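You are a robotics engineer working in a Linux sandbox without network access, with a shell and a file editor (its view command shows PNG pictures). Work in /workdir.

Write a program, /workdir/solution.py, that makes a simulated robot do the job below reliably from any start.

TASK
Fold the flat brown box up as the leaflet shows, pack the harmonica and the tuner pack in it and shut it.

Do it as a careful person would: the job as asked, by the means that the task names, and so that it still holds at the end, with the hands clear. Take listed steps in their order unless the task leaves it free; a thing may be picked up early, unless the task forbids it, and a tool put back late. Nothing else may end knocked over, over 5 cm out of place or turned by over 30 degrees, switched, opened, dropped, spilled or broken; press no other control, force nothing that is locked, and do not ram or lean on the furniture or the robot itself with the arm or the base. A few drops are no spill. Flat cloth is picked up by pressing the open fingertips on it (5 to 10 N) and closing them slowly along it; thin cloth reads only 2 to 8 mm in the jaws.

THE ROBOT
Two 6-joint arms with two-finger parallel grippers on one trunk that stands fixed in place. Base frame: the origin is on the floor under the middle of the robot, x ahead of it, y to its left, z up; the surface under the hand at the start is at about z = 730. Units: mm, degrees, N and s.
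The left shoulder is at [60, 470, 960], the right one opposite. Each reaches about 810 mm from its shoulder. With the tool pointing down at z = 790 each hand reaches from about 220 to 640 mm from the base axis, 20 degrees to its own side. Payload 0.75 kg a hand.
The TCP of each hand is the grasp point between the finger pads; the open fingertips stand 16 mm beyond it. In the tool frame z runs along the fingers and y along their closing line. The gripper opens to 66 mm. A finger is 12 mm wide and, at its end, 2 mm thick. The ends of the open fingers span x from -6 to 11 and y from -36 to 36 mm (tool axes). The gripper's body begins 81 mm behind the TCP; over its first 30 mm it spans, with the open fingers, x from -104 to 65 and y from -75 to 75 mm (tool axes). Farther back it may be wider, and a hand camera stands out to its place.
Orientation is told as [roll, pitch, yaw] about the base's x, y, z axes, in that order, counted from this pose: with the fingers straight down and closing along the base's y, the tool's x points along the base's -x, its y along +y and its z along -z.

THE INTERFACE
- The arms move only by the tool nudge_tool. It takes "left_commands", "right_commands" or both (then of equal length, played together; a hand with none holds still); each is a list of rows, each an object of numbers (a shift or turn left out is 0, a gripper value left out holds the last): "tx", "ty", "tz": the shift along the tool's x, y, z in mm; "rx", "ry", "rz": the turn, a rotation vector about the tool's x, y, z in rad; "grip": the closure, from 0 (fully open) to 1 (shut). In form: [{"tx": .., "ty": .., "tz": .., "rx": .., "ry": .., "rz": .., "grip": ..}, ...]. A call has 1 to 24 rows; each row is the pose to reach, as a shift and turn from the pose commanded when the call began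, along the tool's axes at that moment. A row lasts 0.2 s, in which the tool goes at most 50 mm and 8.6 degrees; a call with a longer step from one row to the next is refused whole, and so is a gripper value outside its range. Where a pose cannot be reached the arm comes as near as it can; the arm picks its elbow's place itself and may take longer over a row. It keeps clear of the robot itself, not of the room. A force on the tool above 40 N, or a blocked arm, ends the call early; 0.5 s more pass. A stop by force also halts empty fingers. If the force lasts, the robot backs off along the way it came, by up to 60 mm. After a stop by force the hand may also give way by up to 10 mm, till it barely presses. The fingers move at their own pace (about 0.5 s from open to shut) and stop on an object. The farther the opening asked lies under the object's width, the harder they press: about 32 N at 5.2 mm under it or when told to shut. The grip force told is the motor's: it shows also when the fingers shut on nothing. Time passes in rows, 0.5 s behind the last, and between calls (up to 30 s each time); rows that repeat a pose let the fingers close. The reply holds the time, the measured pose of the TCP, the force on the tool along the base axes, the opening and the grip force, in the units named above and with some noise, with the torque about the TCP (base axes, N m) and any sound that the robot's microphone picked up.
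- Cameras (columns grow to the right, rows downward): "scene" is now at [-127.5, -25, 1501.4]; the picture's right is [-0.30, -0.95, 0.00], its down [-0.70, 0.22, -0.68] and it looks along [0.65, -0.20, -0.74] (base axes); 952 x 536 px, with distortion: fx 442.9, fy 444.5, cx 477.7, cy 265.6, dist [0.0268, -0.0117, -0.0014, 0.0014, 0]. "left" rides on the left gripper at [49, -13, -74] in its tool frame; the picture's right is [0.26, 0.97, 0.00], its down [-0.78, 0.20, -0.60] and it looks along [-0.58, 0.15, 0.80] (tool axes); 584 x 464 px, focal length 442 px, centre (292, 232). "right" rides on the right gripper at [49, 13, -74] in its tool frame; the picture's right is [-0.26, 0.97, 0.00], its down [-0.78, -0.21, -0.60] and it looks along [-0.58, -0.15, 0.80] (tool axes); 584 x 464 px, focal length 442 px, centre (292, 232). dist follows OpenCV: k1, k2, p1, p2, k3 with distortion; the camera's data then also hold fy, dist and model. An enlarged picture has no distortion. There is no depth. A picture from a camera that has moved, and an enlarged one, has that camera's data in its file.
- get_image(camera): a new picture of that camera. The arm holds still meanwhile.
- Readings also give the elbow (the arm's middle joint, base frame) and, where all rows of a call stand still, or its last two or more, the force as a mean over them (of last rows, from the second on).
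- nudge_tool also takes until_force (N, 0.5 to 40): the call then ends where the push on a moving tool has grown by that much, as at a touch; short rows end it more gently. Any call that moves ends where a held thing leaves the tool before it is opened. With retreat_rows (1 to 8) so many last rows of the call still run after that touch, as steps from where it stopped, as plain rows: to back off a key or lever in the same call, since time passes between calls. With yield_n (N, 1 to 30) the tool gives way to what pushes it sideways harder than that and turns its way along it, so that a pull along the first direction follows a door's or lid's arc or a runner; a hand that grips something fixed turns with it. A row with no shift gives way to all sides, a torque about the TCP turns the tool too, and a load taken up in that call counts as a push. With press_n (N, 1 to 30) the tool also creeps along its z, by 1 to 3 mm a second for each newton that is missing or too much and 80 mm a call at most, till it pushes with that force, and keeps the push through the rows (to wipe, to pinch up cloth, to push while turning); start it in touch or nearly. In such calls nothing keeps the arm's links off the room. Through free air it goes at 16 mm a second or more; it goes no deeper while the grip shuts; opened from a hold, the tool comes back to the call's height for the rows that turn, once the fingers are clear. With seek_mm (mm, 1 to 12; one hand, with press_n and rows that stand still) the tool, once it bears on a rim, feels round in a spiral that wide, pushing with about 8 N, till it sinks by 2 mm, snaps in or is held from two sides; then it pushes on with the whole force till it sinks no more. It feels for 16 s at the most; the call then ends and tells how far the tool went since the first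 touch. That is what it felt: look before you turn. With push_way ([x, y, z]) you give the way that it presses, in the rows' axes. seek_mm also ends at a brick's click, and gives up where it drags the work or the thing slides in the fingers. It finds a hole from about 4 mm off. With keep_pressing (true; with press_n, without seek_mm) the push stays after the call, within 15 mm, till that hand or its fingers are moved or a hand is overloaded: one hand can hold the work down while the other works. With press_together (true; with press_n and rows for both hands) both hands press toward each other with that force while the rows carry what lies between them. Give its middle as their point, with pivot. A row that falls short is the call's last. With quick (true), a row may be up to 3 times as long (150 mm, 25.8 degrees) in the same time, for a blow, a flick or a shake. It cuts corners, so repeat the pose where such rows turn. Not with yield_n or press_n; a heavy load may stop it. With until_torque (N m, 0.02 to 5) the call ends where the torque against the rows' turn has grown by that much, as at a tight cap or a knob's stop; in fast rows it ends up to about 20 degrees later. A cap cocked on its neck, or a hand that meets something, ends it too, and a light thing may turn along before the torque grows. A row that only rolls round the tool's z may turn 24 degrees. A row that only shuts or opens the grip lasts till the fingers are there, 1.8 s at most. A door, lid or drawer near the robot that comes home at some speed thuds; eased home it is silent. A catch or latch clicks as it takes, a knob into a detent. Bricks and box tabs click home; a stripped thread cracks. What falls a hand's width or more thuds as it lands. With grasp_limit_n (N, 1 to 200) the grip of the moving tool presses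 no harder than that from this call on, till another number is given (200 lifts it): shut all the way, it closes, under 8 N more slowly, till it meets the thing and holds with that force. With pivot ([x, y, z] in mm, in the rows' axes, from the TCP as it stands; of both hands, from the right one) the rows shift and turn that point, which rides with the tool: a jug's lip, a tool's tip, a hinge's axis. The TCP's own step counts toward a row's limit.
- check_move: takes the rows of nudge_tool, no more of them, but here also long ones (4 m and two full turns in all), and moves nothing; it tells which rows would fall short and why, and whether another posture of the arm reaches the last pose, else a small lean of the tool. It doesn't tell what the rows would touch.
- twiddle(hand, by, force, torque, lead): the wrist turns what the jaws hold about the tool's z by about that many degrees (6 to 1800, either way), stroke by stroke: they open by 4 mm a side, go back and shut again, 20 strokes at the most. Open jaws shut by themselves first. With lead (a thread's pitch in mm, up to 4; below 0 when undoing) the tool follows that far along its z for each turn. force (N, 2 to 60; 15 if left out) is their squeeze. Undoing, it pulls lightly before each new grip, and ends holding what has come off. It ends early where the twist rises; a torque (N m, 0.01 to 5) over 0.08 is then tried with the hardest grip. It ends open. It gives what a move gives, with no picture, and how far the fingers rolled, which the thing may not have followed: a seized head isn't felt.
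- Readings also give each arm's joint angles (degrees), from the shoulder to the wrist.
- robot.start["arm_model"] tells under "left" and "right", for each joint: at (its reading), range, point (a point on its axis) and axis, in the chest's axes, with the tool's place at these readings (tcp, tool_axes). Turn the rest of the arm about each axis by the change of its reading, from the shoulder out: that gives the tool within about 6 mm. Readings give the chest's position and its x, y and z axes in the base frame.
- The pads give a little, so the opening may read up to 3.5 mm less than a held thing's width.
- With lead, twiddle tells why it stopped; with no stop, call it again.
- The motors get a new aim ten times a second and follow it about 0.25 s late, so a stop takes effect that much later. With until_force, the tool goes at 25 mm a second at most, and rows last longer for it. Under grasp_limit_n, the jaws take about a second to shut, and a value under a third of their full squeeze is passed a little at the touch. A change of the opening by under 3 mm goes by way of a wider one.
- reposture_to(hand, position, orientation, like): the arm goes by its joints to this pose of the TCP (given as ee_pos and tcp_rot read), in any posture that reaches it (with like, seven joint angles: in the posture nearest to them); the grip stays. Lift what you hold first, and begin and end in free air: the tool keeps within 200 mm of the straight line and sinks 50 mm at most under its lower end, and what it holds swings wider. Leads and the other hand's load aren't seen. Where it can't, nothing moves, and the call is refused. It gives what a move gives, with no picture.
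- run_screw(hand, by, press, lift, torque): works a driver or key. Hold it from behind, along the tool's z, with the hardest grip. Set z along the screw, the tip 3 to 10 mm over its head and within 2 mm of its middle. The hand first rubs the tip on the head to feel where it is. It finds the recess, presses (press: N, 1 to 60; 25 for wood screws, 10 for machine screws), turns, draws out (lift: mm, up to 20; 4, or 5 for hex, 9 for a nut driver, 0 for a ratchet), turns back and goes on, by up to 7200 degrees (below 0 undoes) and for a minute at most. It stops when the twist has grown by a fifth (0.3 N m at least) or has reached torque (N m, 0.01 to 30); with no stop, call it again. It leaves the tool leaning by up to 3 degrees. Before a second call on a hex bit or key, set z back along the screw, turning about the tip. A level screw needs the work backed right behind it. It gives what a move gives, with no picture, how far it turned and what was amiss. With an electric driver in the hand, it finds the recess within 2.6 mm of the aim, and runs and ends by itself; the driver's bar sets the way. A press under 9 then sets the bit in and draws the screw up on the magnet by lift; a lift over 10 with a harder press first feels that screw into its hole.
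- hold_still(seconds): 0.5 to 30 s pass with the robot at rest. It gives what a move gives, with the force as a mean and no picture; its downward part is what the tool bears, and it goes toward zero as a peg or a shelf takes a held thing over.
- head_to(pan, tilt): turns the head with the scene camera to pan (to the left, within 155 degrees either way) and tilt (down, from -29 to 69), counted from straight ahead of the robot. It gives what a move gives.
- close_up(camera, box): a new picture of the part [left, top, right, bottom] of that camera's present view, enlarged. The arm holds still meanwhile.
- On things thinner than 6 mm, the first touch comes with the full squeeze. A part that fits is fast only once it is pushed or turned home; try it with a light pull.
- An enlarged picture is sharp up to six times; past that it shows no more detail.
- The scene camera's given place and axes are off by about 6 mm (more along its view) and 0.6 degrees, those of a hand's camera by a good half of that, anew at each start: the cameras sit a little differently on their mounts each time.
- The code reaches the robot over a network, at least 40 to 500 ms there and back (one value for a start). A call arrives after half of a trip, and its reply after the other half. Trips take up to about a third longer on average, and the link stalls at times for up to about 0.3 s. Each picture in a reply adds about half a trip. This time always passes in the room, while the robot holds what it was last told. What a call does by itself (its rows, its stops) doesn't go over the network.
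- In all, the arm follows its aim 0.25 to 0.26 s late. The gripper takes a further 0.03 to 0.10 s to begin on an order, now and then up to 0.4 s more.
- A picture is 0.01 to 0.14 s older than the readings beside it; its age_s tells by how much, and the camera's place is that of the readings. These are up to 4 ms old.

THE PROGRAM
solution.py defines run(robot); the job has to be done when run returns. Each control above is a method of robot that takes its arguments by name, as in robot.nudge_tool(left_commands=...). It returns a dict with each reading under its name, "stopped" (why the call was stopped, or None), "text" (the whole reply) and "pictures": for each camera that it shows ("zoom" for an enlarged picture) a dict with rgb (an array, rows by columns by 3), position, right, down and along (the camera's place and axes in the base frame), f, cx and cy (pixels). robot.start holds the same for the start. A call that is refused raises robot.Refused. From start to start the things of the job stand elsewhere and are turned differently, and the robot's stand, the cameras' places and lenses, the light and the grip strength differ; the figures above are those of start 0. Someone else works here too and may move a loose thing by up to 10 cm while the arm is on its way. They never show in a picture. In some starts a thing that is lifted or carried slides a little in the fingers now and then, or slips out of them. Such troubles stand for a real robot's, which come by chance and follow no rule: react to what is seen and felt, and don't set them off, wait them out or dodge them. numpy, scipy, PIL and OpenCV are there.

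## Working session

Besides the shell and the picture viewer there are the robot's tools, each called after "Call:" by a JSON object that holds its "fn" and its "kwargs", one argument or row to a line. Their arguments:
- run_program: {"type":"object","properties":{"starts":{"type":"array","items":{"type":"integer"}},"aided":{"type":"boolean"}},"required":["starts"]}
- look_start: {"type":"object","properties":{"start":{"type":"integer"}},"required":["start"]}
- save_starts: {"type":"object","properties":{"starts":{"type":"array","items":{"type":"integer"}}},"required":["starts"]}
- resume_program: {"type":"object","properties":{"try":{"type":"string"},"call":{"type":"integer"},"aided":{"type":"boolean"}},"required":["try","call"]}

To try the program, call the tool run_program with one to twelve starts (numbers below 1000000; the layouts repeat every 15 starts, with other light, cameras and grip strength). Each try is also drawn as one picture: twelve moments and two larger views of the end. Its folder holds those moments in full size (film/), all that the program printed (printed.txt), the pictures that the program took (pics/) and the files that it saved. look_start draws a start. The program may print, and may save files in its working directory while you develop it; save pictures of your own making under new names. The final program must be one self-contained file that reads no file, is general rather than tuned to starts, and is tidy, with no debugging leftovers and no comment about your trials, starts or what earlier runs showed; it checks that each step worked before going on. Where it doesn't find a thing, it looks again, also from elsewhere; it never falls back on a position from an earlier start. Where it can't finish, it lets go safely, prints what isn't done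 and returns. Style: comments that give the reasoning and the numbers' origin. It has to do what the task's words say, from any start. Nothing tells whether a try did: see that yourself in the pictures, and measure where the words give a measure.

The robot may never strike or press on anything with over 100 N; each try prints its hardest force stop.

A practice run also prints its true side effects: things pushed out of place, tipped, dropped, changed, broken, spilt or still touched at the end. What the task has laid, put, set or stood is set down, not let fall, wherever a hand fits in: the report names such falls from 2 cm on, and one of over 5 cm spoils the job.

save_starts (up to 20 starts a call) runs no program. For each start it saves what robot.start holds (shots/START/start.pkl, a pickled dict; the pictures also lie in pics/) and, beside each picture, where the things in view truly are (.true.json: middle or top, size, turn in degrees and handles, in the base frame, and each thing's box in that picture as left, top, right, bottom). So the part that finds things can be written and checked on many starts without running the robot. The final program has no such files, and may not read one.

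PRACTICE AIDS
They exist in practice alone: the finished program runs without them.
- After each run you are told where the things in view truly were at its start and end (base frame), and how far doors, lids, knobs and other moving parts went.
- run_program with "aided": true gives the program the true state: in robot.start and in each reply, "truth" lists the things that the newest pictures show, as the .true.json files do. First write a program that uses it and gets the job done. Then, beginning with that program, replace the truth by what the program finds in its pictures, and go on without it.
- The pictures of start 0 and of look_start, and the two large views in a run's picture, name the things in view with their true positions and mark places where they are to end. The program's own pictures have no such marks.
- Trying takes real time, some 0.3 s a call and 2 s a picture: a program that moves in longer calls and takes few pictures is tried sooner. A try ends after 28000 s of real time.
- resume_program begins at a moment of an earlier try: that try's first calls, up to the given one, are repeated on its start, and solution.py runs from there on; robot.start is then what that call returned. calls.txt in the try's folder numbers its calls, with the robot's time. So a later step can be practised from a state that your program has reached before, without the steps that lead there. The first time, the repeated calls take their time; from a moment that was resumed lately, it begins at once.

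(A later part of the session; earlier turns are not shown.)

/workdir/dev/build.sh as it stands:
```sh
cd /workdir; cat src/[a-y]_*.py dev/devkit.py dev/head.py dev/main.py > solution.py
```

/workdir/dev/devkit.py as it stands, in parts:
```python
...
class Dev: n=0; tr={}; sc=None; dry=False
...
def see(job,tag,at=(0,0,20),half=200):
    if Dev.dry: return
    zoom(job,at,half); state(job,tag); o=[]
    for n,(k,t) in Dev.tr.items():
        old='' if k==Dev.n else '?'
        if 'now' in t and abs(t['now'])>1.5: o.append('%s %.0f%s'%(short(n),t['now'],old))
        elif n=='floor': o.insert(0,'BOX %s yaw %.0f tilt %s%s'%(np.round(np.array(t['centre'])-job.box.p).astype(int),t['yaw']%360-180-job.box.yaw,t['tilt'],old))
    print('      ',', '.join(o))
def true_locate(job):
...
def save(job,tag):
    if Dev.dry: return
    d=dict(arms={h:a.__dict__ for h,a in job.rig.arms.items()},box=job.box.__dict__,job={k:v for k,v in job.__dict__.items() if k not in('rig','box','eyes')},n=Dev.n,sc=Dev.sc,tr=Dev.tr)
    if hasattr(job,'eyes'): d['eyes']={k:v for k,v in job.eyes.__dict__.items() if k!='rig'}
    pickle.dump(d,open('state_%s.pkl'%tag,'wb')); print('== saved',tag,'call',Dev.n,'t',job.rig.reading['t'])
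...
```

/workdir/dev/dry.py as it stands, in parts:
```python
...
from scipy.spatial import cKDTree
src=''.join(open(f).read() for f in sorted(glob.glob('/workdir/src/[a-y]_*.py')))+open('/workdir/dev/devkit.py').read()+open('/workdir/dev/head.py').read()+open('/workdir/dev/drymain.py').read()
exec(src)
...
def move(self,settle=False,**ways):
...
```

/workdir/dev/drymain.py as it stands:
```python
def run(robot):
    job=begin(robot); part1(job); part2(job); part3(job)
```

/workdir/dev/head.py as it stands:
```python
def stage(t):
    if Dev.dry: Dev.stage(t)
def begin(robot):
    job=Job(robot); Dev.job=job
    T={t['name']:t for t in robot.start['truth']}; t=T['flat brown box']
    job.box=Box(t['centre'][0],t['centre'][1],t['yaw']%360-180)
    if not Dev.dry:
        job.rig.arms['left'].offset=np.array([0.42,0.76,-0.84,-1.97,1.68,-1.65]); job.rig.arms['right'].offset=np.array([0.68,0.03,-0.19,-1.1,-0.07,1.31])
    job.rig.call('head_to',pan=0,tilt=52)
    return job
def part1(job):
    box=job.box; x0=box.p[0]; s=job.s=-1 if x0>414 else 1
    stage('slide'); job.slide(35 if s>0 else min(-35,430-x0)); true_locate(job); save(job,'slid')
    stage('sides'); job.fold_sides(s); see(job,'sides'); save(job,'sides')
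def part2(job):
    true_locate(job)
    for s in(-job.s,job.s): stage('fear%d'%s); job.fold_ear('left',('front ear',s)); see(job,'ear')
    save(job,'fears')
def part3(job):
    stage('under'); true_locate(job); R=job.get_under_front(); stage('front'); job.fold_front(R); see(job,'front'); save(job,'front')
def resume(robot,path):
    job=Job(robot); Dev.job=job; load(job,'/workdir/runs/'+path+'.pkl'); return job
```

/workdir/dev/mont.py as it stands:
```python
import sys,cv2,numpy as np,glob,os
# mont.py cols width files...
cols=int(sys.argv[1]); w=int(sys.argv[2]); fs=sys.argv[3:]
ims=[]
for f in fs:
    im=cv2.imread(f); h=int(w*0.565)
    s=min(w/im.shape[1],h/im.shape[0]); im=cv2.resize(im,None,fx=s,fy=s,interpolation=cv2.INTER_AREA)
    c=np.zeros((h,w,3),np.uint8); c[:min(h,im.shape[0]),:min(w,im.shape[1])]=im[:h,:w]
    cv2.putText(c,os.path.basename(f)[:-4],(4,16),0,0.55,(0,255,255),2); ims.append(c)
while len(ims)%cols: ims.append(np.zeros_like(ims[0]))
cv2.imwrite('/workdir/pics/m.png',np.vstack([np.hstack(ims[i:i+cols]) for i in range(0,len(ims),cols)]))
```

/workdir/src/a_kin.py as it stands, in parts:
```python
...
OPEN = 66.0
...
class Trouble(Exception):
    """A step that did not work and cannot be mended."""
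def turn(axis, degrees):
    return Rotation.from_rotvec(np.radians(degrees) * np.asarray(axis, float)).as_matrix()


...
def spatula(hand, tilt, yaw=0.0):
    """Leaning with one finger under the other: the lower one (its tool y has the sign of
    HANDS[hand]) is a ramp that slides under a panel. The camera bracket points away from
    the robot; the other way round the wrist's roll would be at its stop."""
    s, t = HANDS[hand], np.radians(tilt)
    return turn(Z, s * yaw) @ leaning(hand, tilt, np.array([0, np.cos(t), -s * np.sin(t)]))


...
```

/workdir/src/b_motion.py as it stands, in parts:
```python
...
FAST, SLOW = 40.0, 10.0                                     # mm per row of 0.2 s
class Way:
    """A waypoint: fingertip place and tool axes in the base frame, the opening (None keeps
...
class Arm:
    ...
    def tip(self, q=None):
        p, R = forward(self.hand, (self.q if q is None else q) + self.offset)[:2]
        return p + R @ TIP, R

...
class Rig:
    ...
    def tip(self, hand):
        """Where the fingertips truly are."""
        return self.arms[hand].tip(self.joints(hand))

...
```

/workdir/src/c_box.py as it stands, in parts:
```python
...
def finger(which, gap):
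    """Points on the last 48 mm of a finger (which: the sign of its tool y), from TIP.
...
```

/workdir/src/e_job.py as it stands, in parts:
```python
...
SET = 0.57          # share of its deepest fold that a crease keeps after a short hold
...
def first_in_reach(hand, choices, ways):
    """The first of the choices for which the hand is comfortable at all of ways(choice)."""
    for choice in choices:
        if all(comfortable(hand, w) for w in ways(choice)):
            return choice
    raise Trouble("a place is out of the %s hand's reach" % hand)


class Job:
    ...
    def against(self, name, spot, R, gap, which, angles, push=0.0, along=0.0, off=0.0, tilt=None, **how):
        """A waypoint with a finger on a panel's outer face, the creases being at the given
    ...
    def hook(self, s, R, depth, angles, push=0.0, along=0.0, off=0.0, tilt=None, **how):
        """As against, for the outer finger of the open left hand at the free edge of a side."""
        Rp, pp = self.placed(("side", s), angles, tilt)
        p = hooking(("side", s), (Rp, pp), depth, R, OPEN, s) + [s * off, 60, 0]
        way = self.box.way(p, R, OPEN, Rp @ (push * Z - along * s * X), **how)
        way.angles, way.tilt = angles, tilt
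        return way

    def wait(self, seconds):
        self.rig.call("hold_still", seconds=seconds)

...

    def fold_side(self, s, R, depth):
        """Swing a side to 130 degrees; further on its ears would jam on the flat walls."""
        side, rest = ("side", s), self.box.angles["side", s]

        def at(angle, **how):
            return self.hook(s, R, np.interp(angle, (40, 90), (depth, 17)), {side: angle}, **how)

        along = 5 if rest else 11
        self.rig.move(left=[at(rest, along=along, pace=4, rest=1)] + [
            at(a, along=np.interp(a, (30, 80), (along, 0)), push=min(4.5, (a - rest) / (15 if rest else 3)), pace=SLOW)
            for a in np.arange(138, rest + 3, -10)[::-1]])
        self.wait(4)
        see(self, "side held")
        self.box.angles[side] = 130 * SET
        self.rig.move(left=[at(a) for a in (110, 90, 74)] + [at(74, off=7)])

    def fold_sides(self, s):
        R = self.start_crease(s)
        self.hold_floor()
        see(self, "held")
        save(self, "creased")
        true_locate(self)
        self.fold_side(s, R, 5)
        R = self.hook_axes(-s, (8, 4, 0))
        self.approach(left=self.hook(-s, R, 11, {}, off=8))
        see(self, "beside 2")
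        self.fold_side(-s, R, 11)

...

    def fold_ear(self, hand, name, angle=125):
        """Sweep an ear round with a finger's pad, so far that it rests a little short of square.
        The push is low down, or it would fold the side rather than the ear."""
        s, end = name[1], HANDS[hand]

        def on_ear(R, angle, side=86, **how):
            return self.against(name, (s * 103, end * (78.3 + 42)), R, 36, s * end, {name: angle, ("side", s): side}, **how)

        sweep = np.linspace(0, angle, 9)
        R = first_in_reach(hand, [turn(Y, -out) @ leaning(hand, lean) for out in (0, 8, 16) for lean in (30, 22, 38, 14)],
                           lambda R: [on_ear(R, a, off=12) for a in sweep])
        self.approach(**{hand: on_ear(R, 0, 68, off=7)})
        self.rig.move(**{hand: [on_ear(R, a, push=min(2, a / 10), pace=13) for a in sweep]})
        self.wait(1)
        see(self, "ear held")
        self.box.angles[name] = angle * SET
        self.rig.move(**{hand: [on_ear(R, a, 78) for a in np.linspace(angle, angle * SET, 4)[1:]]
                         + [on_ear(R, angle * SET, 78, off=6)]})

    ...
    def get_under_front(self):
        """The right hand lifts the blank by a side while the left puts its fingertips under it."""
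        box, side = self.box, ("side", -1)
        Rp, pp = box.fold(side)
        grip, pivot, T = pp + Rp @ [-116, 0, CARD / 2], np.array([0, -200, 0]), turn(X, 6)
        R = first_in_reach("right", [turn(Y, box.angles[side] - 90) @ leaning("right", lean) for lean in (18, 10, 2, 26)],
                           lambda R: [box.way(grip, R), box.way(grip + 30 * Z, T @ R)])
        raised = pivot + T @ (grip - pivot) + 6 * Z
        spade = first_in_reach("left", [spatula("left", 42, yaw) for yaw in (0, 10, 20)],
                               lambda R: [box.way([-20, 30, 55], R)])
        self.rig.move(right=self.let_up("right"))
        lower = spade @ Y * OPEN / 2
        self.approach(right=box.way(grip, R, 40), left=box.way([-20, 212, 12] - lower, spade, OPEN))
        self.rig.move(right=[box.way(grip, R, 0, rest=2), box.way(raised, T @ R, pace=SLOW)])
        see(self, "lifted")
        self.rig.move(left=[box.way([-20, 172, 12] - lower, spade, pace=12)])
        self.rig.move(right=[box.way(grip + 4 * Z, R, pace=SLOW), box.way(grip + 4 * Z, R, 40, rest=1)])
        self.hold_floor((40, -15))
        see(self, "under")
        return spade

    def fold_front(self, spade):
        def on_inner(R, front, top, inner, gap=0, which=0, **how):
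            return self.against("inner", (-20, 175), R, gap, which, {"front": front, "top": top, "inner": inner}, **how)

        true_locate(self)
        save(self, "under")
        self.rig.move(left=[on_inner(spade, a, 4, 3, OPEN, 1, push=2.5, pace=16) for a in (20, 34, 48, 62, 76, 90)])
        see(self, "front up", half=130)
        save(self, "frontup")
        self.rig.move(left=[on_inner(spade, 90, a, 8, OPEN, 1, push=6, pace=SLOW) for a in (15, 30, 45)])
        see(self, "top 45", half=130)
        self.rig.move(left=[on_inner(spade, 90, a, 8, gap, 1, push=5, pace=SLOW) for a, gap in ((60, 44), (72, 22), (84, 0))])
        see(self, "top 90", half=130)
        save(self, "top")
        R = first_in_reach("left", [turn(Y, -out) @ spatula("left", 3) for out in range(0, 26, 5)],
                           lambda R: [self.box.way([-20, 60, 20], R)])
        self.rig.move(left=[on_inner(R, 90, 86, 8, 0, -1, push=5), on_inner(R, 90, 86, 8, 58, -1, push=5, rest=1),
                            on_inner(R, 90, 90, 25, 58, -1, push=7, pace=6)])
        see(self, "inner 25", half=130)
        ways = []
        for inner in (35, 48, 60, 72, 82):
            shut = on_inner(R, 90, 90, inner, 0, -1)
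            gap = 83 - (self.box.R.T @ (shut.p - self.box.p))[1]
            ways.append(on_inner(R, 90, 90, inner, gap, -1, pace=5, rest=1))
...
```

Call:
{"fn": "resume_program", "kwargs": {
  "try": "023_start0",
  "call": 13,
  "aided": true
}}

```text
start 0: the program ran to its end; ended at 95 s after 48 calls; force stops 0; side effects: gear box is still touched; gear box inner is still touched; picture: runs/024_start0/film.png
truly, at the start (base frame, mm): flat brown box middle [451.0, -34.0, 739.0], turned -180.0 degrees; harmonica middle [517.0, 221.0, 748.0], turned 159.0 degrees; flat brown box inside top [451.0, -36.0, 741.0], turned -180.0 degrees; tuner pack middle [549.0, -430.0, 749.0], turned 180.0 degrees; flat brown box right lid wing middle [350.0, -249.0, 739.0], turned to 0.0 degrees (shut 90.0, open 0.0); flat brown box right back ear middle [339.0, -142.0, 739.0], turned to 0.0 degrees (shut 90.0, open 0.0); flat brown box lid middle [452.0, -245.0, 739.0], turned to 0.0 degrees (shut 90.0, open 0.0); flat brown box back wall middle [452.0, -142.0, 739.0], turned to -0.0 degrees (shut 90.0, open 0.0); black work board middle [452.0, -112.0, 734.0], turned -90.0 degrees; flat brown box right side middle [338.0, -34.0, 739.0], turned to -0.0 degrees (shut 90.0, open 0.0); flat brown box lid flap middle [453.0, -344.0, 739.0], turned to 0.0 degrees (shut 90.0, open 0.0); flat brown box left lid wing middle [555.0, -248.0, 739.0], turned to 0.0 degrees (shut 90.0, open 0.0); flat brown box left back ear middle [565.0, -141.0, 739.0], turned to 0.0 degrees (shut 90.0, open 0.0); flat brown box right front ear middle [338.0, 73.0, 739.0], turned to -0.0 degrees (shut 90.0, open 0.0); flat brown box left side middle [564.0, -33.0, 739.0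], turned to -0.0 degrees (shut 90.0, open 0.0); flat brown box front wall middle [451.0, 74.0, 739.0], turned to -0.0 degrees (shut 90.0, open 0.0)
truly, at the end (base frame, mm): flat brown box middle [422.0, -33.0, 739.0], turned 178.0 degrees; harmonica middle [517.0, 221.0, 748.0], turned 159.0 degrees; flat brown box inside top [422.0, -35.0, 741.0], turned 178.0 degrees; tuner pack middle [549.0, -430.0, 749.0], turned 180.0 degrees; flat brown box inner wall middle [424.0, 35.0, 816.0], turned to 17.7 degrees (shut 90.0, open 0.0); flat brown box wall top middle [425.0, 55.0, 795.0], turned to 37.3 degrees (shut 90.0, open 0.0); black work board middle [452.0, -112.0, 734.0], turned -90.0 degrees; flat brown box left side middle [516.0, -36.0, 765.0], turned to 73.4 degrees (shut 90.0, open 0.0); flat brown box front wall middle [424.0, 53.0, 766.0], turned to 80.4 degrees (shut 90.0, open 0.0); flat brown box right front ear middle [358.0, 49.0, 773.0], turned to 86.3 degrees (shut 90.0, open 0.0); flat brown box back wall middle [419.0, -142.0, 739.0], turned to 0.2 degrees (shut 90.0, open 0.0); flat brown box left back ear middle [514.0, -143.0, 765.0], turned to -1.3 degrees (shut 90.0, open 0.0); flat brown box left front ear middle [490.0, 45.0, 773.0], turned to 86.3 degrees (shut 90.0, open 0.0); flat brown box right side middle [328.0, -31.0, 765.0], turned to 73.4 degrees (shut 90.0, open 0.0); flat brown box right back ear middle [325.0, -138.0, 765.0], turned to -1.2 degrees (shut 90.0, open 0.0); flat brown box lid middle [416.0, -244.0, 740.0], turned to -0.2 degrees (shut 90.0, open 0.0)
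truly, parts that move: flat brown box right lid wing turns from 90 (shut) to 0 (open) degrees: 0 at the start, 0 to 0.1 on the way, 0.1 at the end; flat brown box right back ear turns from 90 (shut) to 0 (open) degrees: 0 at the start, -1.6 to 0.2 on the way, -1.2 at the end; flat brown box lid turns from 90 (shut) to 0 (open) degrees: 0 at the start, -0.2 to 0 on the way, -0.2 at the end; flat brown box back wall turns from 90 (shut) to 0 (open) degrees: -0 at the start, -0 to 12.3 on the way, 0.2 at the end; flat brown box right side turns from 90 (shut) to 0 (open) degrees: -0 at the start, -0 to 135.2 on the way, 73.4 at the end; flat brown box lid flap turns from 90 (shut) to 0 (open) degrees: 0 at the start, 0 to 0 on the way, 0 at the end; flat brown box left lid wing turns from 90 (shut) to 0 (open) degrees: 0 at the start, 0 to 4.5 on the way, 2.2 at the end; flat brown box left back ear turns from 90 (shut) to 0 (open) degrees: 0 at the start, -1.4 to 1.5 on the way, -1.3 at the end
?, side+ 74, fear+ 126
31 54s ear: L[36 101 26] e[-1 -2 1] F[4 -2 -2] g36 R[-2 -29  6] e[1 -3 -1] F[0 0 24] g0
       BOX [0 0 1] yaw -0 tilt 0, side- 78, wing+ 2?, side+ 73, fear+ 70
35 61s ear held: L[-33 60 20] e[-2 -1 -1] F[-2 3 2] g36 R[-2 -29  6] e[1 -3 -1] F[0 0 23] g0
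       BOX [0 0 1] yaw -0 tilt 0, side- 75, wing+ 2?, fear- 124, side+ 72, fear+ 68
37 62s ear: L[-34 103 26] e[3 0 0] F[3 -3 -3] g36 R[-2 -29  6] e[1 -3 -1] F[-1 0 23] g0
       BOX [0 0 1] yaw -0 tilt 0, side- 75, wing+ 2?, fear- 68, side+ 72, fear+ 68
== saved fears call 37 t 62.2
42 70s lifted: L[-21 187 34] e[-1 0 0] F[-2 1 3] g66 R[-94 -5 58] e[1 -1 1] F[2 4 -2] g2
       BOX [ 1  0 26] yaw 1 tilt 7, back 2, side- 71, wing+ 2?, fear- 67, side+ 72, fear+ 68
46 78s under: L[-17 149 33] e[3 2 -1] F[0 1 0] g66 R[40 -16  6] e[0 -1 0] F[-1 -1 22] g0
       BOX [ 1 -1  1] yaw -0 tilt 0, side- 73, wing+ 2?, fear- 67, side+ 72, front 10, fear+ 68, inner 4, top 4
== saved under call 47 t 77.6
49 81s front up: L[-16 55 117] e[4 1 0] F[-3 4 1] g66 R[39 -15  6] e[0 -1 -1] F[-1 -1 24] g0
       BOX [0 0 1] yaw -0 tilt 0, side- 68, wing+ 2?, fear- 88, side+ 68, front 87, fear+ 88, inner 6, top 7
== saved frontup call 49 t 81.0
51 83s top 45: L[-18 26 103] e[2 -1 0] F[-3 3 6] g65 R[39 -15  6] e[0 -1 -1] F[-1 -1 24] g0
       BOX [0 0 1] yaw -0 tilt 0, side- 68, wing+ 2?, fear- 111, side+ 68, front 97, fear+ 111, inner 13, top 26
53 85s top 90: L[-18 34 68] e[1 -7 11] F[0 -3 14] g0 R[39 -15  6] e[0 -1 -1] F[-1 2 23] g0
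       BOX [0 0 1] yaw -0 tilt 0, side- 72, wing+ 2?, fear- 128, side+ 72, front 99, fear+ 128, inner 19, top 46
== saved top call 53 t 84.8
55 88s inner 25: L[-16 59 60] e[4 -13 20] F[-4 -1 23] g58 R[39 -15  6] e[0 -1 -1] F[1 1 23] g0
       BOX [0 0 1] yaw -0 tilt 0, side- 74, wing+ 2?, fear- 134, side+ 74, front 99, fear+ 134, inner 31, top 42
57 91s inner 82: L[-14 57 57] e[6 -19 36] F[-2 -1 20] g14 R[39 -15  6] e[0 -1 0] F[-1 -1 24] g0
       BOX [0 0 1] yaw -0 tilt 0, side- 75, wing+ 2?, fear- 144, side+ 75, front 100, fear+ 144, inner 19, top 55
59 93s pinched: L[-13 60 56] e[7 -18 35] F[-4 0 20] g0 R[39 -15  6] e[0 -1 0] F[-1 0 23] g0
       BOX [0 0 1] yaw -0 tilt 0, side- 75, wing+ 2?, fear- 147, side+ 75, front 100, fear+ 147, inner 16, top 58
61 94s front: L[-14 79 90] e[6 3 -1] F[1 0 -2] g40 R[39 -15  6] e[0 -1 0] F[-1 -2 26] g0
       BOX [0 0 1] yaw -0 tilt 0, side- 73, wing+ 2?, fear- 86, side+ 73, front 80, fear+ 86, inner 18, top 37
== saved front call 61 t 94.5
```

```bash
cd /workdir/runs/024_start0/pics && head -n 8 ../printed.txt | cut -c1-200; fs=$(ls *_zoom.png | tail -8); echo $fs; python3 /workdir/dev/mont.py 3 520 $fs
```

```text
17 32s side held: L[-33 64 33] e[3 4 3] F[-4 3 6] g66 R[-2 -29  6] e[2 -3 -1] F[1 0 23] g0
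       BOX [0 0 1] yaw -1 tilt 0, bear- -2, side- 135, wing+ 2?, fear- -2, side+ 11
22 44s side held: L[29 59 27] e[-5 -1 2] F[2 1 6] g66 R[-2 -29  6] e[1 -3 -1] F[1 2 23] g0
       BOX [0 0 1] yaw -1 tilt 0, side- 78, wing+ 2?, side+ 135
24 46s sides: L[75 59 41] e[-1 -1 0] F[-5 4 2] g66 R[-2 -29  6] e[1 -3 -1] F[0 1 24] g0
       BOX [0 0 1] yaw -1 tilt 0, side- 78, wing+ 2?, side+ 77
== saved sides call 24 t 45.6
29 52s ear held: L[31 58 22] e[0 -3 2] F[-4 3 2] g36 R[-2 -29  6] e[1 -3 -1] F[0 0 24] g0
059_zoom.png 062_zoom.png 064_zoom.png 066_zoom.png 069_zoom.png 071_zoom.png 073_zoom.png 076_zoom.png
```

View /workdir/pics/m.png

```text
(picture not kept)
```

```bash
cd /workdir && python3 - <<'EOF'
p='src/e_job.py'; s=open(p).read()
a=s.index('    def fold_side(self'); b=s.index('    def fold_sides')
s=s[:a]+'''    def fold_side(self, s, R, depth):
        """Swing a side over and press it down to 148 degrees, so that it springs back upright."""
        side, rest = ("side", s), self.box.angles["side", s]

        def at(angle, **how):
            below = np.interp(angle, (40, 80), (depth, 12)) if angle < 90 else 12 * np.sin(np.radians(angle))
            return self.hook(s, R, below, {side: angle}, **how)

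        along = 5 if rest else 11
        self.rig.move(left=[at(rest, along=along, pace=4, rest=1)] + [
            at(a, along=np.interp(a, (30, 80), (along, 0)), push=min(4.5, (a - rest) / (15 if rest else 3)), pace=SLOW)
            for a in np.arange(132, rest + 3, -10)[::-1]] + [at(148, push=14, pace=4)])
        see(self, "side pressed")
        self.wait(7)
        see(self, "side held")
        self.box.angles[side] = 87
        self.rig.move(left=[at(a) for a in (135, 118, 100, 86)] + [at(86, off=7)])

'''+s[b:]
s=s.replace("name, angle=125)","name, angle=138)").replace("on_ear(R, 0, 68, off=7)","on_ear(R, 0, 78, off=7)").replace("a, 78) for","a, 88) for").replace("angle * SET, 78, off=6","angle * SET, 88, off=6").replace("side=86, **how","side=88, **how")
s=s.replace('''        save(self, "top")
''','''        save(self, "top")
        if not Dev.dry and Dev.tr["front ear", -1][1]["now"] > 112: raise Trouble("ears")
''')
open(p,'w').write(s)
EOF
sh dev/build.sh; python3 dev/dry.py 0 sides,fear
```

```text
layout 0 time 97
   sides: R/finger/side+ -13, hands/d405/d405 10
```

Call:
{"fn": "resume_program", "kwargs": {
  "try": "023_start0",
  "call": 13,
  "aided": true
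}}

```text
start 0: the program crashed; ended at 59 s after 16 calls; force stops 0; side effects: gear box is still touched; gear box left front ear is still touched; picture: runs/025_start0/film.png
truly, at the start (base frame, mm): flat brown box middle [451.0, -34.0, 739.0], turned -180.0 degrees; harmonica middle [517.0, 221.0, 748.0], turned 159.0 degrees; flat brown box inside top [451.0, -36.0, 741.0], turned -180.0 degrees; tuner pack middle [549.0, -430.0, 749.0], turned 180.0 degrees; flat brown box right lid wing middle [350.0, -249.0, 739.0], turned to 0.0 degrees (shut 90.0, open 0.0); flat brown box right back ear middle [339.0, -142.0, 739.0], turned to 0.0 degrees (shut 90.0, open 0.0); flat brown box lid middle [452.0, -245.0, 739.0], turned to 0.0 degrees (shut 90.0, open 0.0); flat brown box back wall middle [452.0, -142.0, 739.0], turned to -0.0 degrees (shut 90.0, open 0.0); black work board middle [452.0, -112.0, 734.0], turned -90.0 degrees; flat brown box right side middle [338.0, -34.0, 739.0], turned to -0.0 degrees (shut 90.0, open 0.0); flat brown box lid flap middle [453.0, -344.0, 739.0], turned to 0.0 degrees (shut 90.0, open 0.0); flat brown box left lid wing middle [555.0, -248.0, 739.0], turned to 0.0 degrees (shut 90.0, open 0.0); flat brown box left back ear middle [565.0, -141.0, 739.0], turned to 0.0 degrees (shut 90.0, open 0.0); flat brown box right front ear middle [338.0, 73.0, 739.0], turned to -0.0 degrees (shut 90.0, open 0.0); flat brown box left side middle [564.0, -33.0, 739.0], turned to -0.0 degrees (shut 90.0, open 0.0); flat brown box front wall middle [451.0, 74.0, 739.0], turned to -0.0 degrees (shut 90.0, open 0.0)
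truly, at the end (base frame, mm): flat brown box middle [421.0, -32.0, 740.0], turned 178.0 degrees; harmonica middle [517.0, 221.0, 748.0], turned 159.0 degrees; flat brown box inside top [421.0, -34.0, 741.0], turned 178.0 degrees; tuner pack middle [549.0, -430.0, 749.0], turned 180.0 degrees; flat brown box left front ear middle [526.0, 70.0, 763.0], turned to -21.1 degrees (shut 90.0, open 0.0); black work board middle [452.0, -112.0, 734.0], turned -90.0 degrees; flat brown box back wall middle [417.0, -140.0, 740.0], turned to -0.2 degrees (shut 90.0, open 0.0); flat brown box right side middle [334.0, -29.0, 766.0], turned to 88.7 degrees (shut 90.0, open 0.0); flat brown box left side middle [512.0, -35.0, 766.0], turned to 78.4 degrees (shut 90.0, open 0.0); flat brown box wall top middle [425.0, 106.0, 740.0], turned to -0.1 degrees (shut 90.0, open 0.0); flat brown box front wall middle [424.0, 76.0, 739.0], turned to 0.1 degrees (shut 90.0, open 0.0); flat brown box inner wall middle [426.0, 135.0, 740.0], turned to 0.0 degrees (shut 90.0, open 0.0); flat brown box right back ear middle [320.0, -134.0, 766.0], turned to -21.3 degrees (shut 90.0, open 0.0); flat brown box left back ear middle [521.0, -140.0, 763.0], turned to -25.2 degrees (shut 90.0, open 0.0); flat brown box right front ear middle [326.0, 76.0, 766.0], turned to -21.4 degrees (shut 90.0, open 0.0); flat brown box lid middle [414.0, -243.0, 740.0], turned to 0.1 degrees (shut 90.0, open 0.0)
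truly, parts that move: flat brown box right lid wing turns from 90 (shut) to 0 (open) degrees: 0 at the start, 0 to 0 on the way, -0 at the end; flat brown box right back ear turns from 90 (shut) to 0 (open) degrees: 0 at the start, -44.7 to 0.2 on the way, -21.3 at the end; flat brown box lid turns from 90 (shut) to 0 (open) degrees: 0 at the start, -0.1 to 0.1 on the way, 0.1 at the end; flat brown box back wall turns from 90 (shut) to 0 (open) degrees: -0 at the start, -0.2 to 0.1 on the way, -0.2 at the end; flat brown box right side turns from 90 (shut) to 0 (open) degrees: -0 at the start, -0 to 150.9 on the way, 88.7 at the end; flat brown box lid flap turns from 90 (shut) to 0 (open) degrees: 0 at the start, 0 to 0 on the way, 0 at the end; flat brown box left lid wing turns from 90 (shut) to 0 (open) degrees: 0 at the start, 0 to 0 on the way, 0 at the end; flat brown box left back ear turns from 90 (shut) to 0 (open) degrees: 0 at the start, -51 to 1.3 on the way, -25.2 at the end
16 28s side pressed: L[-23 65 34] e[-2 6 -1] F[-10  7 18] g66 R[-1 -29  6] e[2 -3 -1] F[3 3 20] g0
       BOX [0 0 1] yaw -1 tilt 0, bear- -18, side- 144, wing+ 2?, fear- -18, side+ 11
18 36s side held: L[-19 66 29] e[2 6 -5] F[-6 0 9] g66 R[-1 -29  6] e[2 -3 -1] F[2 2 22] g0
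       BOX [0 0 1] yaw -1 tilt 0, bear- -45, side- 151, wing+ 2?, fear- -45, side+ 11
22 44s side pressed: L[17 60 30] e[-4 0 2] F[7 -1 12] g66 R[-2 -29  6] e[2 -3 -1] F[1 1 23] g0
       BOX [0 0 1] yaw -1 tilt 0, bear- -21, side- 89, wing+ 2?, bear+ -17, fear- -21, side+ 144, fear+ -17
24 52s side held: L[13 60 24] e[-8 0 -4] F[5 1 14] g66 R[-2 -29  6] e[1 -3 -1] F[-1 1 24] g0
       BOX [0 0 1] yaw -1 tilt 0, bear- -21, side- 89, wing+ 2?, bear+ -51, fear- -21, side+ 153, fear+ -46
26 54s sides: L[63 58 46] e[-2 -2 1] F[-4 3 1] g66 R[-2 -29  6] e[1 -3 -1] F[-1 0 24] g0
       BOX [0 0 1] yaw -1 tilt 0, bear- -21, side- 89, wing+ 2?, bear+ -26, fear- -21, side+ 90, fear+ -24
== saved sides call 26 t 54.3
STOP 29 stopped in row 10 (left hand): the arm was blocked (hand on something outside); the commanded pose is now the measured one
Traceback (most recent call last):
  File "solution.py", line 663, in run
    part2(job); part3(job)
    ~~~~~^^^^^
  File "solution.py", line 650, in part2
    for s in(-job.s,job.s): stage('fear%d'%s); job.fold_ear('left',('front ear',s)); see(job,'ear')
                                               ~~~~~~~~~~~~^^^^^^^^^^^^^^^^^^^^^^^^
  File "solution.py", line 514, in fold_ear
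    self.rig.move(**{hand: [on_ear(R, a, push=min(2, a / 10), pace=13) for a in sweep]})
    ~~~~~~~~~~~~~^^^^^^^^^^^^^^^^^^^^^^^^^^^^^^^^^^^^^^^^^^^^^^^^^^^^^^^^^^^^^^^^^^^^^^^
  File "solution.py", line 209, in move
    self.send(rows[first:first + 24])
    ~~~~~~~~~^^^^^^^^^^^^^^^^^^^^^^^^
  File "solution.py", line 228, in send
    raise Trouble(reply["stopped"])
<run_path>.Trouble: stopped in row 10 (left hand): the arm was blocked (hand on something outside); the commanded pose is now the measured one
```

```bash
cd /workdir && python3 - <<'EOF'
p='src/e_job.py'; s=open(p).read()
s=s.replace("sweep = np.linspace(0, angle, 9)","sweep = np.linspace(-25, angle, 10)").replace("on_ear(R, 0, 78, off=7)","on_ear(R, -30, 84, off=6)").replace("push=min(2, a / 10), pace=13","push=np.interp(a, (-25, 20), (0, 1.5)), pace=14")
s=s.replace("self.box.angles[side] = 87","self.box.angles.update({side: 89, (\"front ear\", s): -23, (\"back ear\", s): -23})")
open(p,'w').write(s)
EOF
cat > dev/main.py <<'EOF'
def run(robot):
    job=resume(robot,'025_start0/state_sides')
    part2(job); part3(job)
EOF
sh dev/build.sh; python3 dev/dry.py 0 fear,under
```

```text
layout 0 time 97
   under: R/finger/side- -13
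```

Call:
{"fn": "resume_program", "kwargs": {
  "try": "025_start0",
  "call": 26,
  "aided": true
}}

```text
start 0: the program ran to its end; ended at 102 s after 37 calls; force stops 0; side effects: gear box is still touched; picture: runs/026_start0/film.png
truly, at the start (base frame, mm): flat brown box middle [451.0, -34.0, 739.0], turned -180.0 degrees; harmonica middle [517.0, 221.0, 748.0], turned 159.0 degrees; flat brown box inside top [451.0, -36.0, 741.0], turned -180.0 degrees; tuner pack middle [549.0, -430.0, 749.0], turned 180.0 degrees; flat brown box right lid wing middle [350.0, -249.0, 739.0], turned to 0.0 degrees (shut 90.0, open 0.0); flat brown box right back ear middle [339.0, -142.0, 739.0], turned to 0.0 degrees (shut 90.0, open 0.0); flat brown box lid middle [452.0, -245.0, 739.0], turned to 0.0 degrees (shut 90.0, open 0.0); flat brown box back wall middle [452.0, -142.0, 739.0], turned to -0.0 degrees (shut 90.0, open 0.0); black work board middle [452.0, -112.0, 734.0], turned -90.0 degrees; flat brown box right side middle [338.0, -34.0, 739.0], turned to -0.0 degrees (shut 90.0, open 0.0); flat brown box lid flap middle [453.0, -344.0, 739.0], turned to 0.0 degrees (shut 90.0, open 0.0); flat brown box left lid wing middle [555.0, -248.0, 739.0], turned to 0.0 degrees (shut 90.0, open 0.0); flat brown box left back ear middle [565.0, -141.0, 739.0], turned to 0.0 degrees (shut 90.0, open 0.0); flat brown box right front ear middle [338.0, 73.0, 739.0], turned to -0.0 degrees (shut 90.0, open 0.0); flat brown box left side middle [564.0, -33.0, 739.0], turned to -0.0 degrees (shut 90.0, open 0.0); flat brown box front wall middle [451.0, 74.0, 739.0], turned to -0.0 degrees (shut 90.0, open 0.0)
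truly, at the end (base frame, mm): flat brown box middle [425.0, -36.0, 739.0], turned 178.0 degrees; harmonica middle [517.0, 221.0, 748.0], turned 159.0 degrees; flat brown box inside top [425.0, -37.0, 741.0], turned 178.0 degrees; tuner pack middle [549.0, -430.0, 749.0], turned 180.0 degrees; black work board middle [452.0, -112.0, 734.0], turned -90.0 degrees; flat brown box left side middle [516.0, -40.0, 766.0], turned to 79.7 degrees (shut 90.0, open 0.0); flat brown box inner wall middle [430.0, 76.0, 797.0], turned to 2.5 degrees (shut 90.0, open 0.0); flat brown box wall top middle [430.0, 89.0, 771.0], turned to 83.5 degrees (shut 90.0, open 0.0); flat brown box right front ear middle [365.0, 54.0, 771.0], turned to 72.9 degrees (shut 90.0, open 0.0); flat brown box front wall middle [429.0, 68.0, 754.0], turned to 31.7 degrees (shut 90.0, open 0.0); flat brown box back wall middle [420.0, -144.0, 739.0], turned to 0.1 degrees (shut 90.0, open 0.0); flat brown box left front ear middle [492.0, 48.0, 771.0], turned to 74.7 degrees (shut 90.0, open 0.0); flat brown box left back ear middle [524.0, -145.0, 763.0], turned to -25.8 degrees (shut 90.0, open 0.0); flat brown box right side middle [333.0, -32.0, 766.0], turned to 79.1 degrees (shut 90.0, open 0.0); flat brown box right back ear middle [319.0, -137.0, 763.0], turned to -21.3 degrees (shut 90.0, open 0.0); flat brown box lid middle [416.0, -247.0, 740.0], turned to -0.1 degrees (shut 90.0, open 0.0)
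truly, parts that move: flat brown box right lid wing turns from 90 (shut) to 0 (open) degrees: 0 at the start, 0 to 0.1 on the way, 0.1 at the end; flat brown box right back ear turns from 90 (shut) to 0 (open) degrees: 0 at the start, -44.7 to 0.2 on the way, -21.3 at the end; flat brown box lid turns from 90 (shut) to 0 (open) degrees: 0 at the start, -0.1 to 0 on the way, -0.1 at the end; flat brown box back wall turns from 90 (shut) to 0 (open) degrees: -0 at the start, -0 to 1.8 on the way, 0.1 at the end; flat brown box right side turns from 90 (shut) to 0 (open) degrees: -0 at the start, -0 to 150.9 on the way, 79.1 at the end; flat brown box lid flap turns from 90 (shut) to 0 (open) degrees: 0 at the start, 0 to 0 on the way, 0 at the end; flat brown box left lid wing turns from 90 (shut) to 0 (open) degrees: 0 at the start, 0 to 0 on the way, 0 at the end; flat brown box left back ear turns from 90 (shut) to 0 (open) degrees: 0 at the start, -51 to 1.3 on the way, -25.8 at the end
 F[-2 3 1] g36 R[-2 -29  6] e[1 -3 -1] F[0 0 24] g0
       BOX [0 0 1] yaw -0 tilt 0, bear- -21, side- 85, wing+ 2?, bear+ -26, fear- 135, side+ 83, fear+ 75
39 71s ear: L[-29 98 18] e[1 0 -2] F[3 -3 -3] g36 R[-2 -29  6] e[1 -3 -1] F[0 1 23] g0
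       BOX [0 0 1] yaw -0 tilt 0, bear- -21, side- 84, wing+ 2?, bear+ -26, fear- 74, side+ 83, fear+ 75
== saved fears call 39 t 70.8
44 78s lifted: L[-23 187 33] e[-3 -1 -1] F[-2 1 2] g66 R[-85 -6 57] e[3 -2 0] F[4 4 -3] g2
       BOX [ 3 -2 22] yaw -0 tilt 6, bear- -21, back 2, side- 84, wing+ 2?, bear+ -26, fear- 73, side+ 83, fear+ 75
48 85s under: L[-19 149 32] e[1 1 -2] F[0 2 1] g66 R[41 -19  6] e[1 -4 0] F[-4 -3 27] g0
       BOX [ 3 -4  1] yaw -1 tilt 0, bear- -21, side- 85, wing+ 2?, bear+ -26, fear- 73, side+ 83, front 9, fear+ 75, inner 4, top 5
== saved under call 49 t 85.4
51 89s front up: L[-19 55 115] e[1 1 -2] F[-2 4 2] g66 R[38 -15  6] e[1 -4 0] F[-2 -2 26] g0
       BOX [0 0 1] yaw -0 tilt 0, bear- -21, side- 78, wing+ 2?, bear+ -26, fear- 89, side+ 80, front 88, fear+ 89, inner 6, top 7
== saved frontup call 51 t 88.7
53 91s top 45: L[-19 27 102] e[1 1 -1] F[-3 3 5] g65 R[38 -15  6] e[1 -4 0] F[-3 -3 26] g0
       BOX [1 0 1] yaw 1 tilt 0, bear- -21, side- 78, wing+ 2?, bear+ -26, fear- 102, side+ 80, front 93, fear+ 104, inner 13, top 35
55 92s top 90: L[-20 41 54] e[0 0 -3] F[1 -2 5] g0 R[39 -14  6] e[1 -4 0] F[-1 -2 27] g0
       BOX [1 0 1] yaw 1 tilt 0, bear- -21, side- 88, wing+ 2?, bear+ -26, fear- 89, side+ 88, front 84, fear+ 89, inner 15, top 85
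== saved top call 55 t 92.5
57 96s inner 25: L[-17 84 34] e[4 11 -6] F[-4 4 9] g58 R[39 -14  6] e[2 -4 -1] F[-2 -2 26] g0
       BOX [1 0 1] yaw 1 tilt 0, bear- -21, side- 91, wing+ 2?, bear+ -26, fear- 84, side+ 91, front 15, fear+ 84, inner 8, top 120
59 99s inner 82: L[-7 81 26] e[14 5 5] F[6 -4 2] g15 R[39 -14  6] e[2 -4 -1] F[-2 -3 26] g0
       BOX [1 0 1] yaw 1 tilt 0, bear- -21, side- 80, wing+ 2?, bear+ -26, fear- 114, side+ 80, front 17, fear+ 115, inner 8, top 145
61 100s pinched: L[-8 81 26] e[13 2 5] F[6 -4 1] g0 R[39 -14  6] e[2 -4 -1] F[-2 -2 27] g0
       BOX [1 0 1] yaw 1 tilt 0, bear- -21, side- 79, wing+ 2?, bear+ -26, fear- 109, side+ 80, front 14, fear+ 109, inner 8, top 147
63 102s front: L[-15 77 86] e[5 1 -5] F[0 -2 -2] g40 R[39 -14  6] e[2 -4 -1] F[-2 -4 26] g0
       BOX [1 0 1] yaw 1 tilt 0, bear- -21, side- 79, wing+ 2?, bear+ -26, fear- 73, side+ 80, front 32, fear+ 75, inner 2, top 84
== saved front call 63 t 102.2
```

```bash
cd /workdir && python3 - <<'EOF'
p='src/e_job.py'; s=open(p).read()
a=s.index('    def fold_front')
s=s[:a]+'''    def on_inner(self, R, gap, which, front, top, inner, **how):
        return self.against("inner", (-20, 175), R, gap, which, {"front": front, "top": top, "inner": inner}, **how)

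    def raise_front(self, spade):
        """Lift the front wall with the lower finger and start the crease along its top."""
        self.rig.move(left=[self.on_inner(spade, OPEN, 1, a, 4, 3, push=2.5, pace=16) for a in (20, 34, 48, 62, 76, 90)]
                      + [self.on_inner(spade, OPEN, 1, 90, a, 10, push=5.5, pace=SLOW) for a in (15, 34)])
        see(self, "front up", half=130)
        self.rig.move(left=[self.on_inner(spade, OPEN, 1, a, 15, 2) for a in (85, 65, 48)]
                      + [self.on_inner(spade, OPEN, 1, 48, 15, 2, off=8)])
        self.box.angles.update(front=50, top=14)

    def roll_front(self):
        """The upper finger rolls the inner wall over and down; the lower one backs the front
        wall, which would otherwise give way outward. Closing then drives the tabs home."""
        box = self.box
        out = first_in_reach("left", range(0, 26, 5), lambda out: [box.way([-20, 70, 20], turn(Y, -out) @ spatula("left", 3))])

        def axes(lean):
            return turn(Y, -out) @ spatula("left", lean)

        def straddle(inner, lean):
            R = axes(lean)
            shut = box.R.T @ (self.on_inner(R, 0, -1, 90, 90, inner).p - box.p) + finger(1, 0) @ R.T
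            way = self.on_inner(R, (82.5 - shut[:, 1].min()) / R[1, 1], -1, 90, 90, inner, pace=5)
            way.force = box.R @ [0, -inner / 18, -6.5 * np.cos(np.radians(inner))]
            return way

        R = axes(25)
        start = self.on_inner(R, 58, -1, 62, 14, 2, off=18)
        p, spade = self.rig.arms["left"].tip()
        self.rig.move(left=[Way(p + box.R @ [0, 45, 25], spade), Way(start.p + box.R @ [0, 14, 20], R, 58), start])
        see(self, "behind", half=130)
        self.rig.move(left=[self.on_inner(R, 58, -1, a, 15, 3, push=2, pace=14) for a in (62, 76, 89)]
                      + [self.on_inner(R, 58, -1, 90, a, 8, push=3.5, pace=SLOW) for a in (30, 45, 60, 72)])
        see(self, "top 72", half=130)
        save(self, "top")
        self.rig.move(left=[straddle(0, 25), straddle(15, 23), straddle(30, 17)])
        see(self, "inner 30", half=130)
        self.rig.move(left=[straddle(45, 9), straddle(60, 4), straddle(75, 3)])
        see(self, "inner 75", half=130)
        pinch = box.way([-20, 78.2, 21], axes(3), 0, force=-4 * Y, rest=3)
        self.rig.move(left=[pinch])
        see(self, "pinched", half=130)
        self.rig.move(left=[Way(pinch.p, pinch.R, 40, rest=2), Way(pinch.p + 70 * Z, pinch.R)])
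        box.angles.update({"front": 90, "top": 90, "inner": 90, **{(n, s): 90 for n in ("side", "front ear") for s in (1, -1)}})
'''
s=s.replace('''        see(self, "under")
''','''        see(self, "under")
        true_locate(self)
        save(self, "under")
''')
open(p,'w').write(s)
p='dev/head.py'; s=open(p).read()
s=s.replace("job.fold_front(R);","job.raise_front(R); job.roll_front();")
open(p,'w').write(s)
EOF
cat > dev/main.py <<'EOF'
def run(robot):
    job=resume(robot,'026_start0/state_under')
    job.raise_front(spatula('left',42,0)); job.roll_front(); see(job,'front'); save(job,'front')
EOF
sh dev/build.sh; python3 dev/dry.py 0,13 front
```

```text
layout 0 time 99
layout 13 time 100
```

Call:
{"fn": "resume_program", "kwargs": {
  "try": "026_start0",
  "call": 49,
  "aided": true
}}

```text
start 0: the program ran to its end; ended at 104 s after 15 calls; force stops 0; side effects: gear box is still touched; gear box inner is still touched; picture: runs/027_start0/film.png
truly, at the start (base frame, mm): flat brown box middle [451.0, -34.0, 739.0], turned -180.0 degrees; harmonica middle [517.0, 221.0, 748.0], turned 159.0 degrees; flat brown box inside top [451.0, -36.0, 741.0], turned -180.0 degrees; tuner pack middle [549.0, -430.0, 749.0], turned 180.0 degrees; flat brown box right lid wing middle [350.0, -249.0, 739.0], turned to 0.0 degrees (shut 90.0, open 0.0); flat brown box right back ear middle [339.0, -142.0, 739.0], turned to 0.0 degrees (shut 90.0, open 0.0); flat brown box lid middle [452.0, -245.0, 739.0], turned to 0.0 degrees (shut 90.0, open 0.0); flat brown box back wall middle [452.0, -142.0, 739.0], turned to -0.0 degrees (shut 90.0, open 0.0); black work board middle [452.0, -112.0, 734.0], turned -90.0 degrees; flat brown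 box right side middle [338.0, -34.0, 739.0], turned to -0.0 degrees (shut 90.0, open 0.0); flat brown box lid flap middle [453.0, -344.0, 739.0], turned to 0.0 degrees (shut 90.0, open 0.0); flat brown box left lid wing middle [555.0, -248.0, 739.0], turned to 0.0 degrees (shut 90.0, open 0.0); flat brown box left back ear middle [565.0, -141.0, 739.0], turned to 0.0 degrees (shut 90.0, open 0.0); flat brown box right front ear middle [338.0, 73.0, 739.0], turned to -0.0 degrees (shut 90.0, open 0.0); flat brown box left side middle [564.0, -33.0, 739.0], turned to -0.0 degrees (shut 90.0, open 0.0); flat brown box front wall middle [451.0, 74.0, 739.0], turned to -0.0 degrees (shut 90.0, open 0.0)
truly, at the end (base frame, mm): flat brown box middle [425.0, -36.0, 739.0], turned 178.0 degrees; harmonica middle [517.0, 221.0, 748.0], turned 159.0 degrees; flat brown box inside top [425.0, -38.0, 741.0], turned 178.0 degrees; tuner pack middle [549.0, -430.0, 749.0], turned 180.0 degrees; flat brown box inner wall middle [429.0, 63.0, 823.0], turned to 2.0 degrees (shut 90.0, open 0.0); flat brown box wall top middle [429.0, 61.0, 794.0], turned to 10.2 degrees (shut 90.0, open 0.0); black work board middle [452.0, -112.0, 734.0], turned -90.0 degrees; flat brown box left side middle [516.0, -40.0, 766.0], turned to 79.7 degrees (shut 90.0, open 0.0); flat brown box front wall middle [429.0, 53.0, 765.0], turned to 73.4 degrees (shut 90.0, open 0.0); flat brown box right front ear middle [365.0, 47.0, 772.0], turned to 85.1 degrees (shut 90.0, open 0.0); flat brown box back wall middle [421.0, -144.0, 739.0], turned to 0.2 degrees (shut 90.0, open 0.0); flat brown box left back ear middle [524.0, -145.0, 763.0], turned to -25.5 degrees (shut 90.0, open 0.0); flat brown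 box left front ear middle [491.0, 42.0, 771.0], turned to 85.6 degrees (shut 90.0, open 0.0); flat brown box right side middle [333.0, -32.0, 766.0], turned to 77.9 degrees (shut 90.0, open 0.0); flat brown box right back ear middle [318.0, -137.0, 763.0], turned to -21.5 degrees (shut 90.0, open 0.0); flat brown box lid middle [417.0, -247.0, 740.0], turned to -0.1 degrees (shut 90.0, open 0.0)
truly, parts that move: flat brown box right lid wing turns from 90 (shut) to 0 (open) degrees: 0 at the start, 0 to 0.1 on the way, 0.1 at the end; flat brown box right back ear turns from 90 (shut) to 0 (open) degrees: 0 at the start, -21.5 to 0 on the way, -21.5 at the end; flat brown box lid turns from 90 (shut) to 0 (open) degrees: 0 at the start, -0.1 to 0 on the way, -0.1 at the end; flat brown box back wall turns from 90 (shut) to 0 (open) degrees: -0 at the start, -0 to 1.8 on the way, 0.2 at the end; flat brown box right side turns from 90 (shut) to 0 (open) degrees: -0 at the start, -0 to 88.7 on the way, 77.9 at the end; flat brown box lid flap turns from 90 (shut) to 0 (open) degrees: 0 at the start, 0 to 0 on the way, 0 at the end; flat brown box left lid wing turns from 90 (shut) to 0 (open) degrees: 0 at the start, 0 to 0 on the way, 0 at the end; flat brown box left back ear turns from 90 (shut) to 0 (open) degrees: 0 at the start, -26.1 to 0 on the way, -25.5 at the end
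51 90s front up: L[-19 32 107] e[1 1 -1] F[-2 5 5] g65 R[39 -15  6] e[1 -4 -1] F[-2 -2 26] g0
       BOX [0 0 1] yaw -0 tilt 0, bear- -21, side- 78, wing+ 2?, bear+ -26, fear- 102, side+ 80, front 93, fear+ 104, inner 13, top 25
54 93s behind: L[-19 170 69] e[1 4 -2] F[-3 2 2] g58 R[39 -14  6] e[1 -4 0] F[-2 -2 25] g0
       BOX [1 0 1] yaw 1 tilt 0, bear- -21, side- 78, wing+ 2?, bear+ -26, fear- 75, side+ 80, front 45, fear+ 77, top 9
56 96s top 72: L[-19 74 45] e[2 6 -6] F[-3 5 1] g58 R[39 -14  6] e[2 -4 -1] F[-2 -3 26] g0
       BOX [1 0 1] yaw 1 tilt 0, bear- -21, side- 78, wing+ 2?, bear+ -26, fear- 82, side+ 80, front 64, fear+ 83, top 9
== saved top call 56 t 96.2
58 98s inner 30: L[-16 73 24] e[4 9 -9] F[-4 7 4] g40 R[39 -14  6] e[2 -4 -1] F[-2 -4 26] g0
       BOX [1 0 1] yaw 1 tilt 0, bear- -21, side- 78, wing+ 2?, bear+ -26, fear- 84, side+ 80, front 70, fear+ 85, top 9
60 100s inner 75: L[-16 77 21] e[5 3 -1] F[-2 7 6] g18 R[39 -14  6] e[2 -4 -1] F[-3 -2 27] g0
       BOX [1 0 1] yaw 1 tilt 0, bear- -21, side- 78, wing+ 2?, bear+ -26, fear- 88, side+ 80, front 86, fear+ 89, inner -4, top 2
62 102s pinched: L[-15 83 21] e[5 5 0] F[2 4 3] g2 R[39 -15  6] e[2 -4 -1] F[-3 -5 28] g0
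       BOX [1 0 1] yaw 1 tilt 0, bear- -22, side- 78, wing+ 2?, bear+ -26, fear- 89, side+ 80, front 89, fear+ 89, inner -3, top 4
64 103s front: L[-17 83 88] e[3 4 -3] F[1 0 -2] g40 R[39 -15  6] e[2 -4 -1] F[-4 -3 26] g0
       BOX [1 0 1] yaw 1 tilt 0, bear- -22, side- 78, wing+ 2?, bear+ -26, fear- 85, side+ 80, front 73, fear+ 86, inner 2, top 10
== saved front call 64 t 103.3
```

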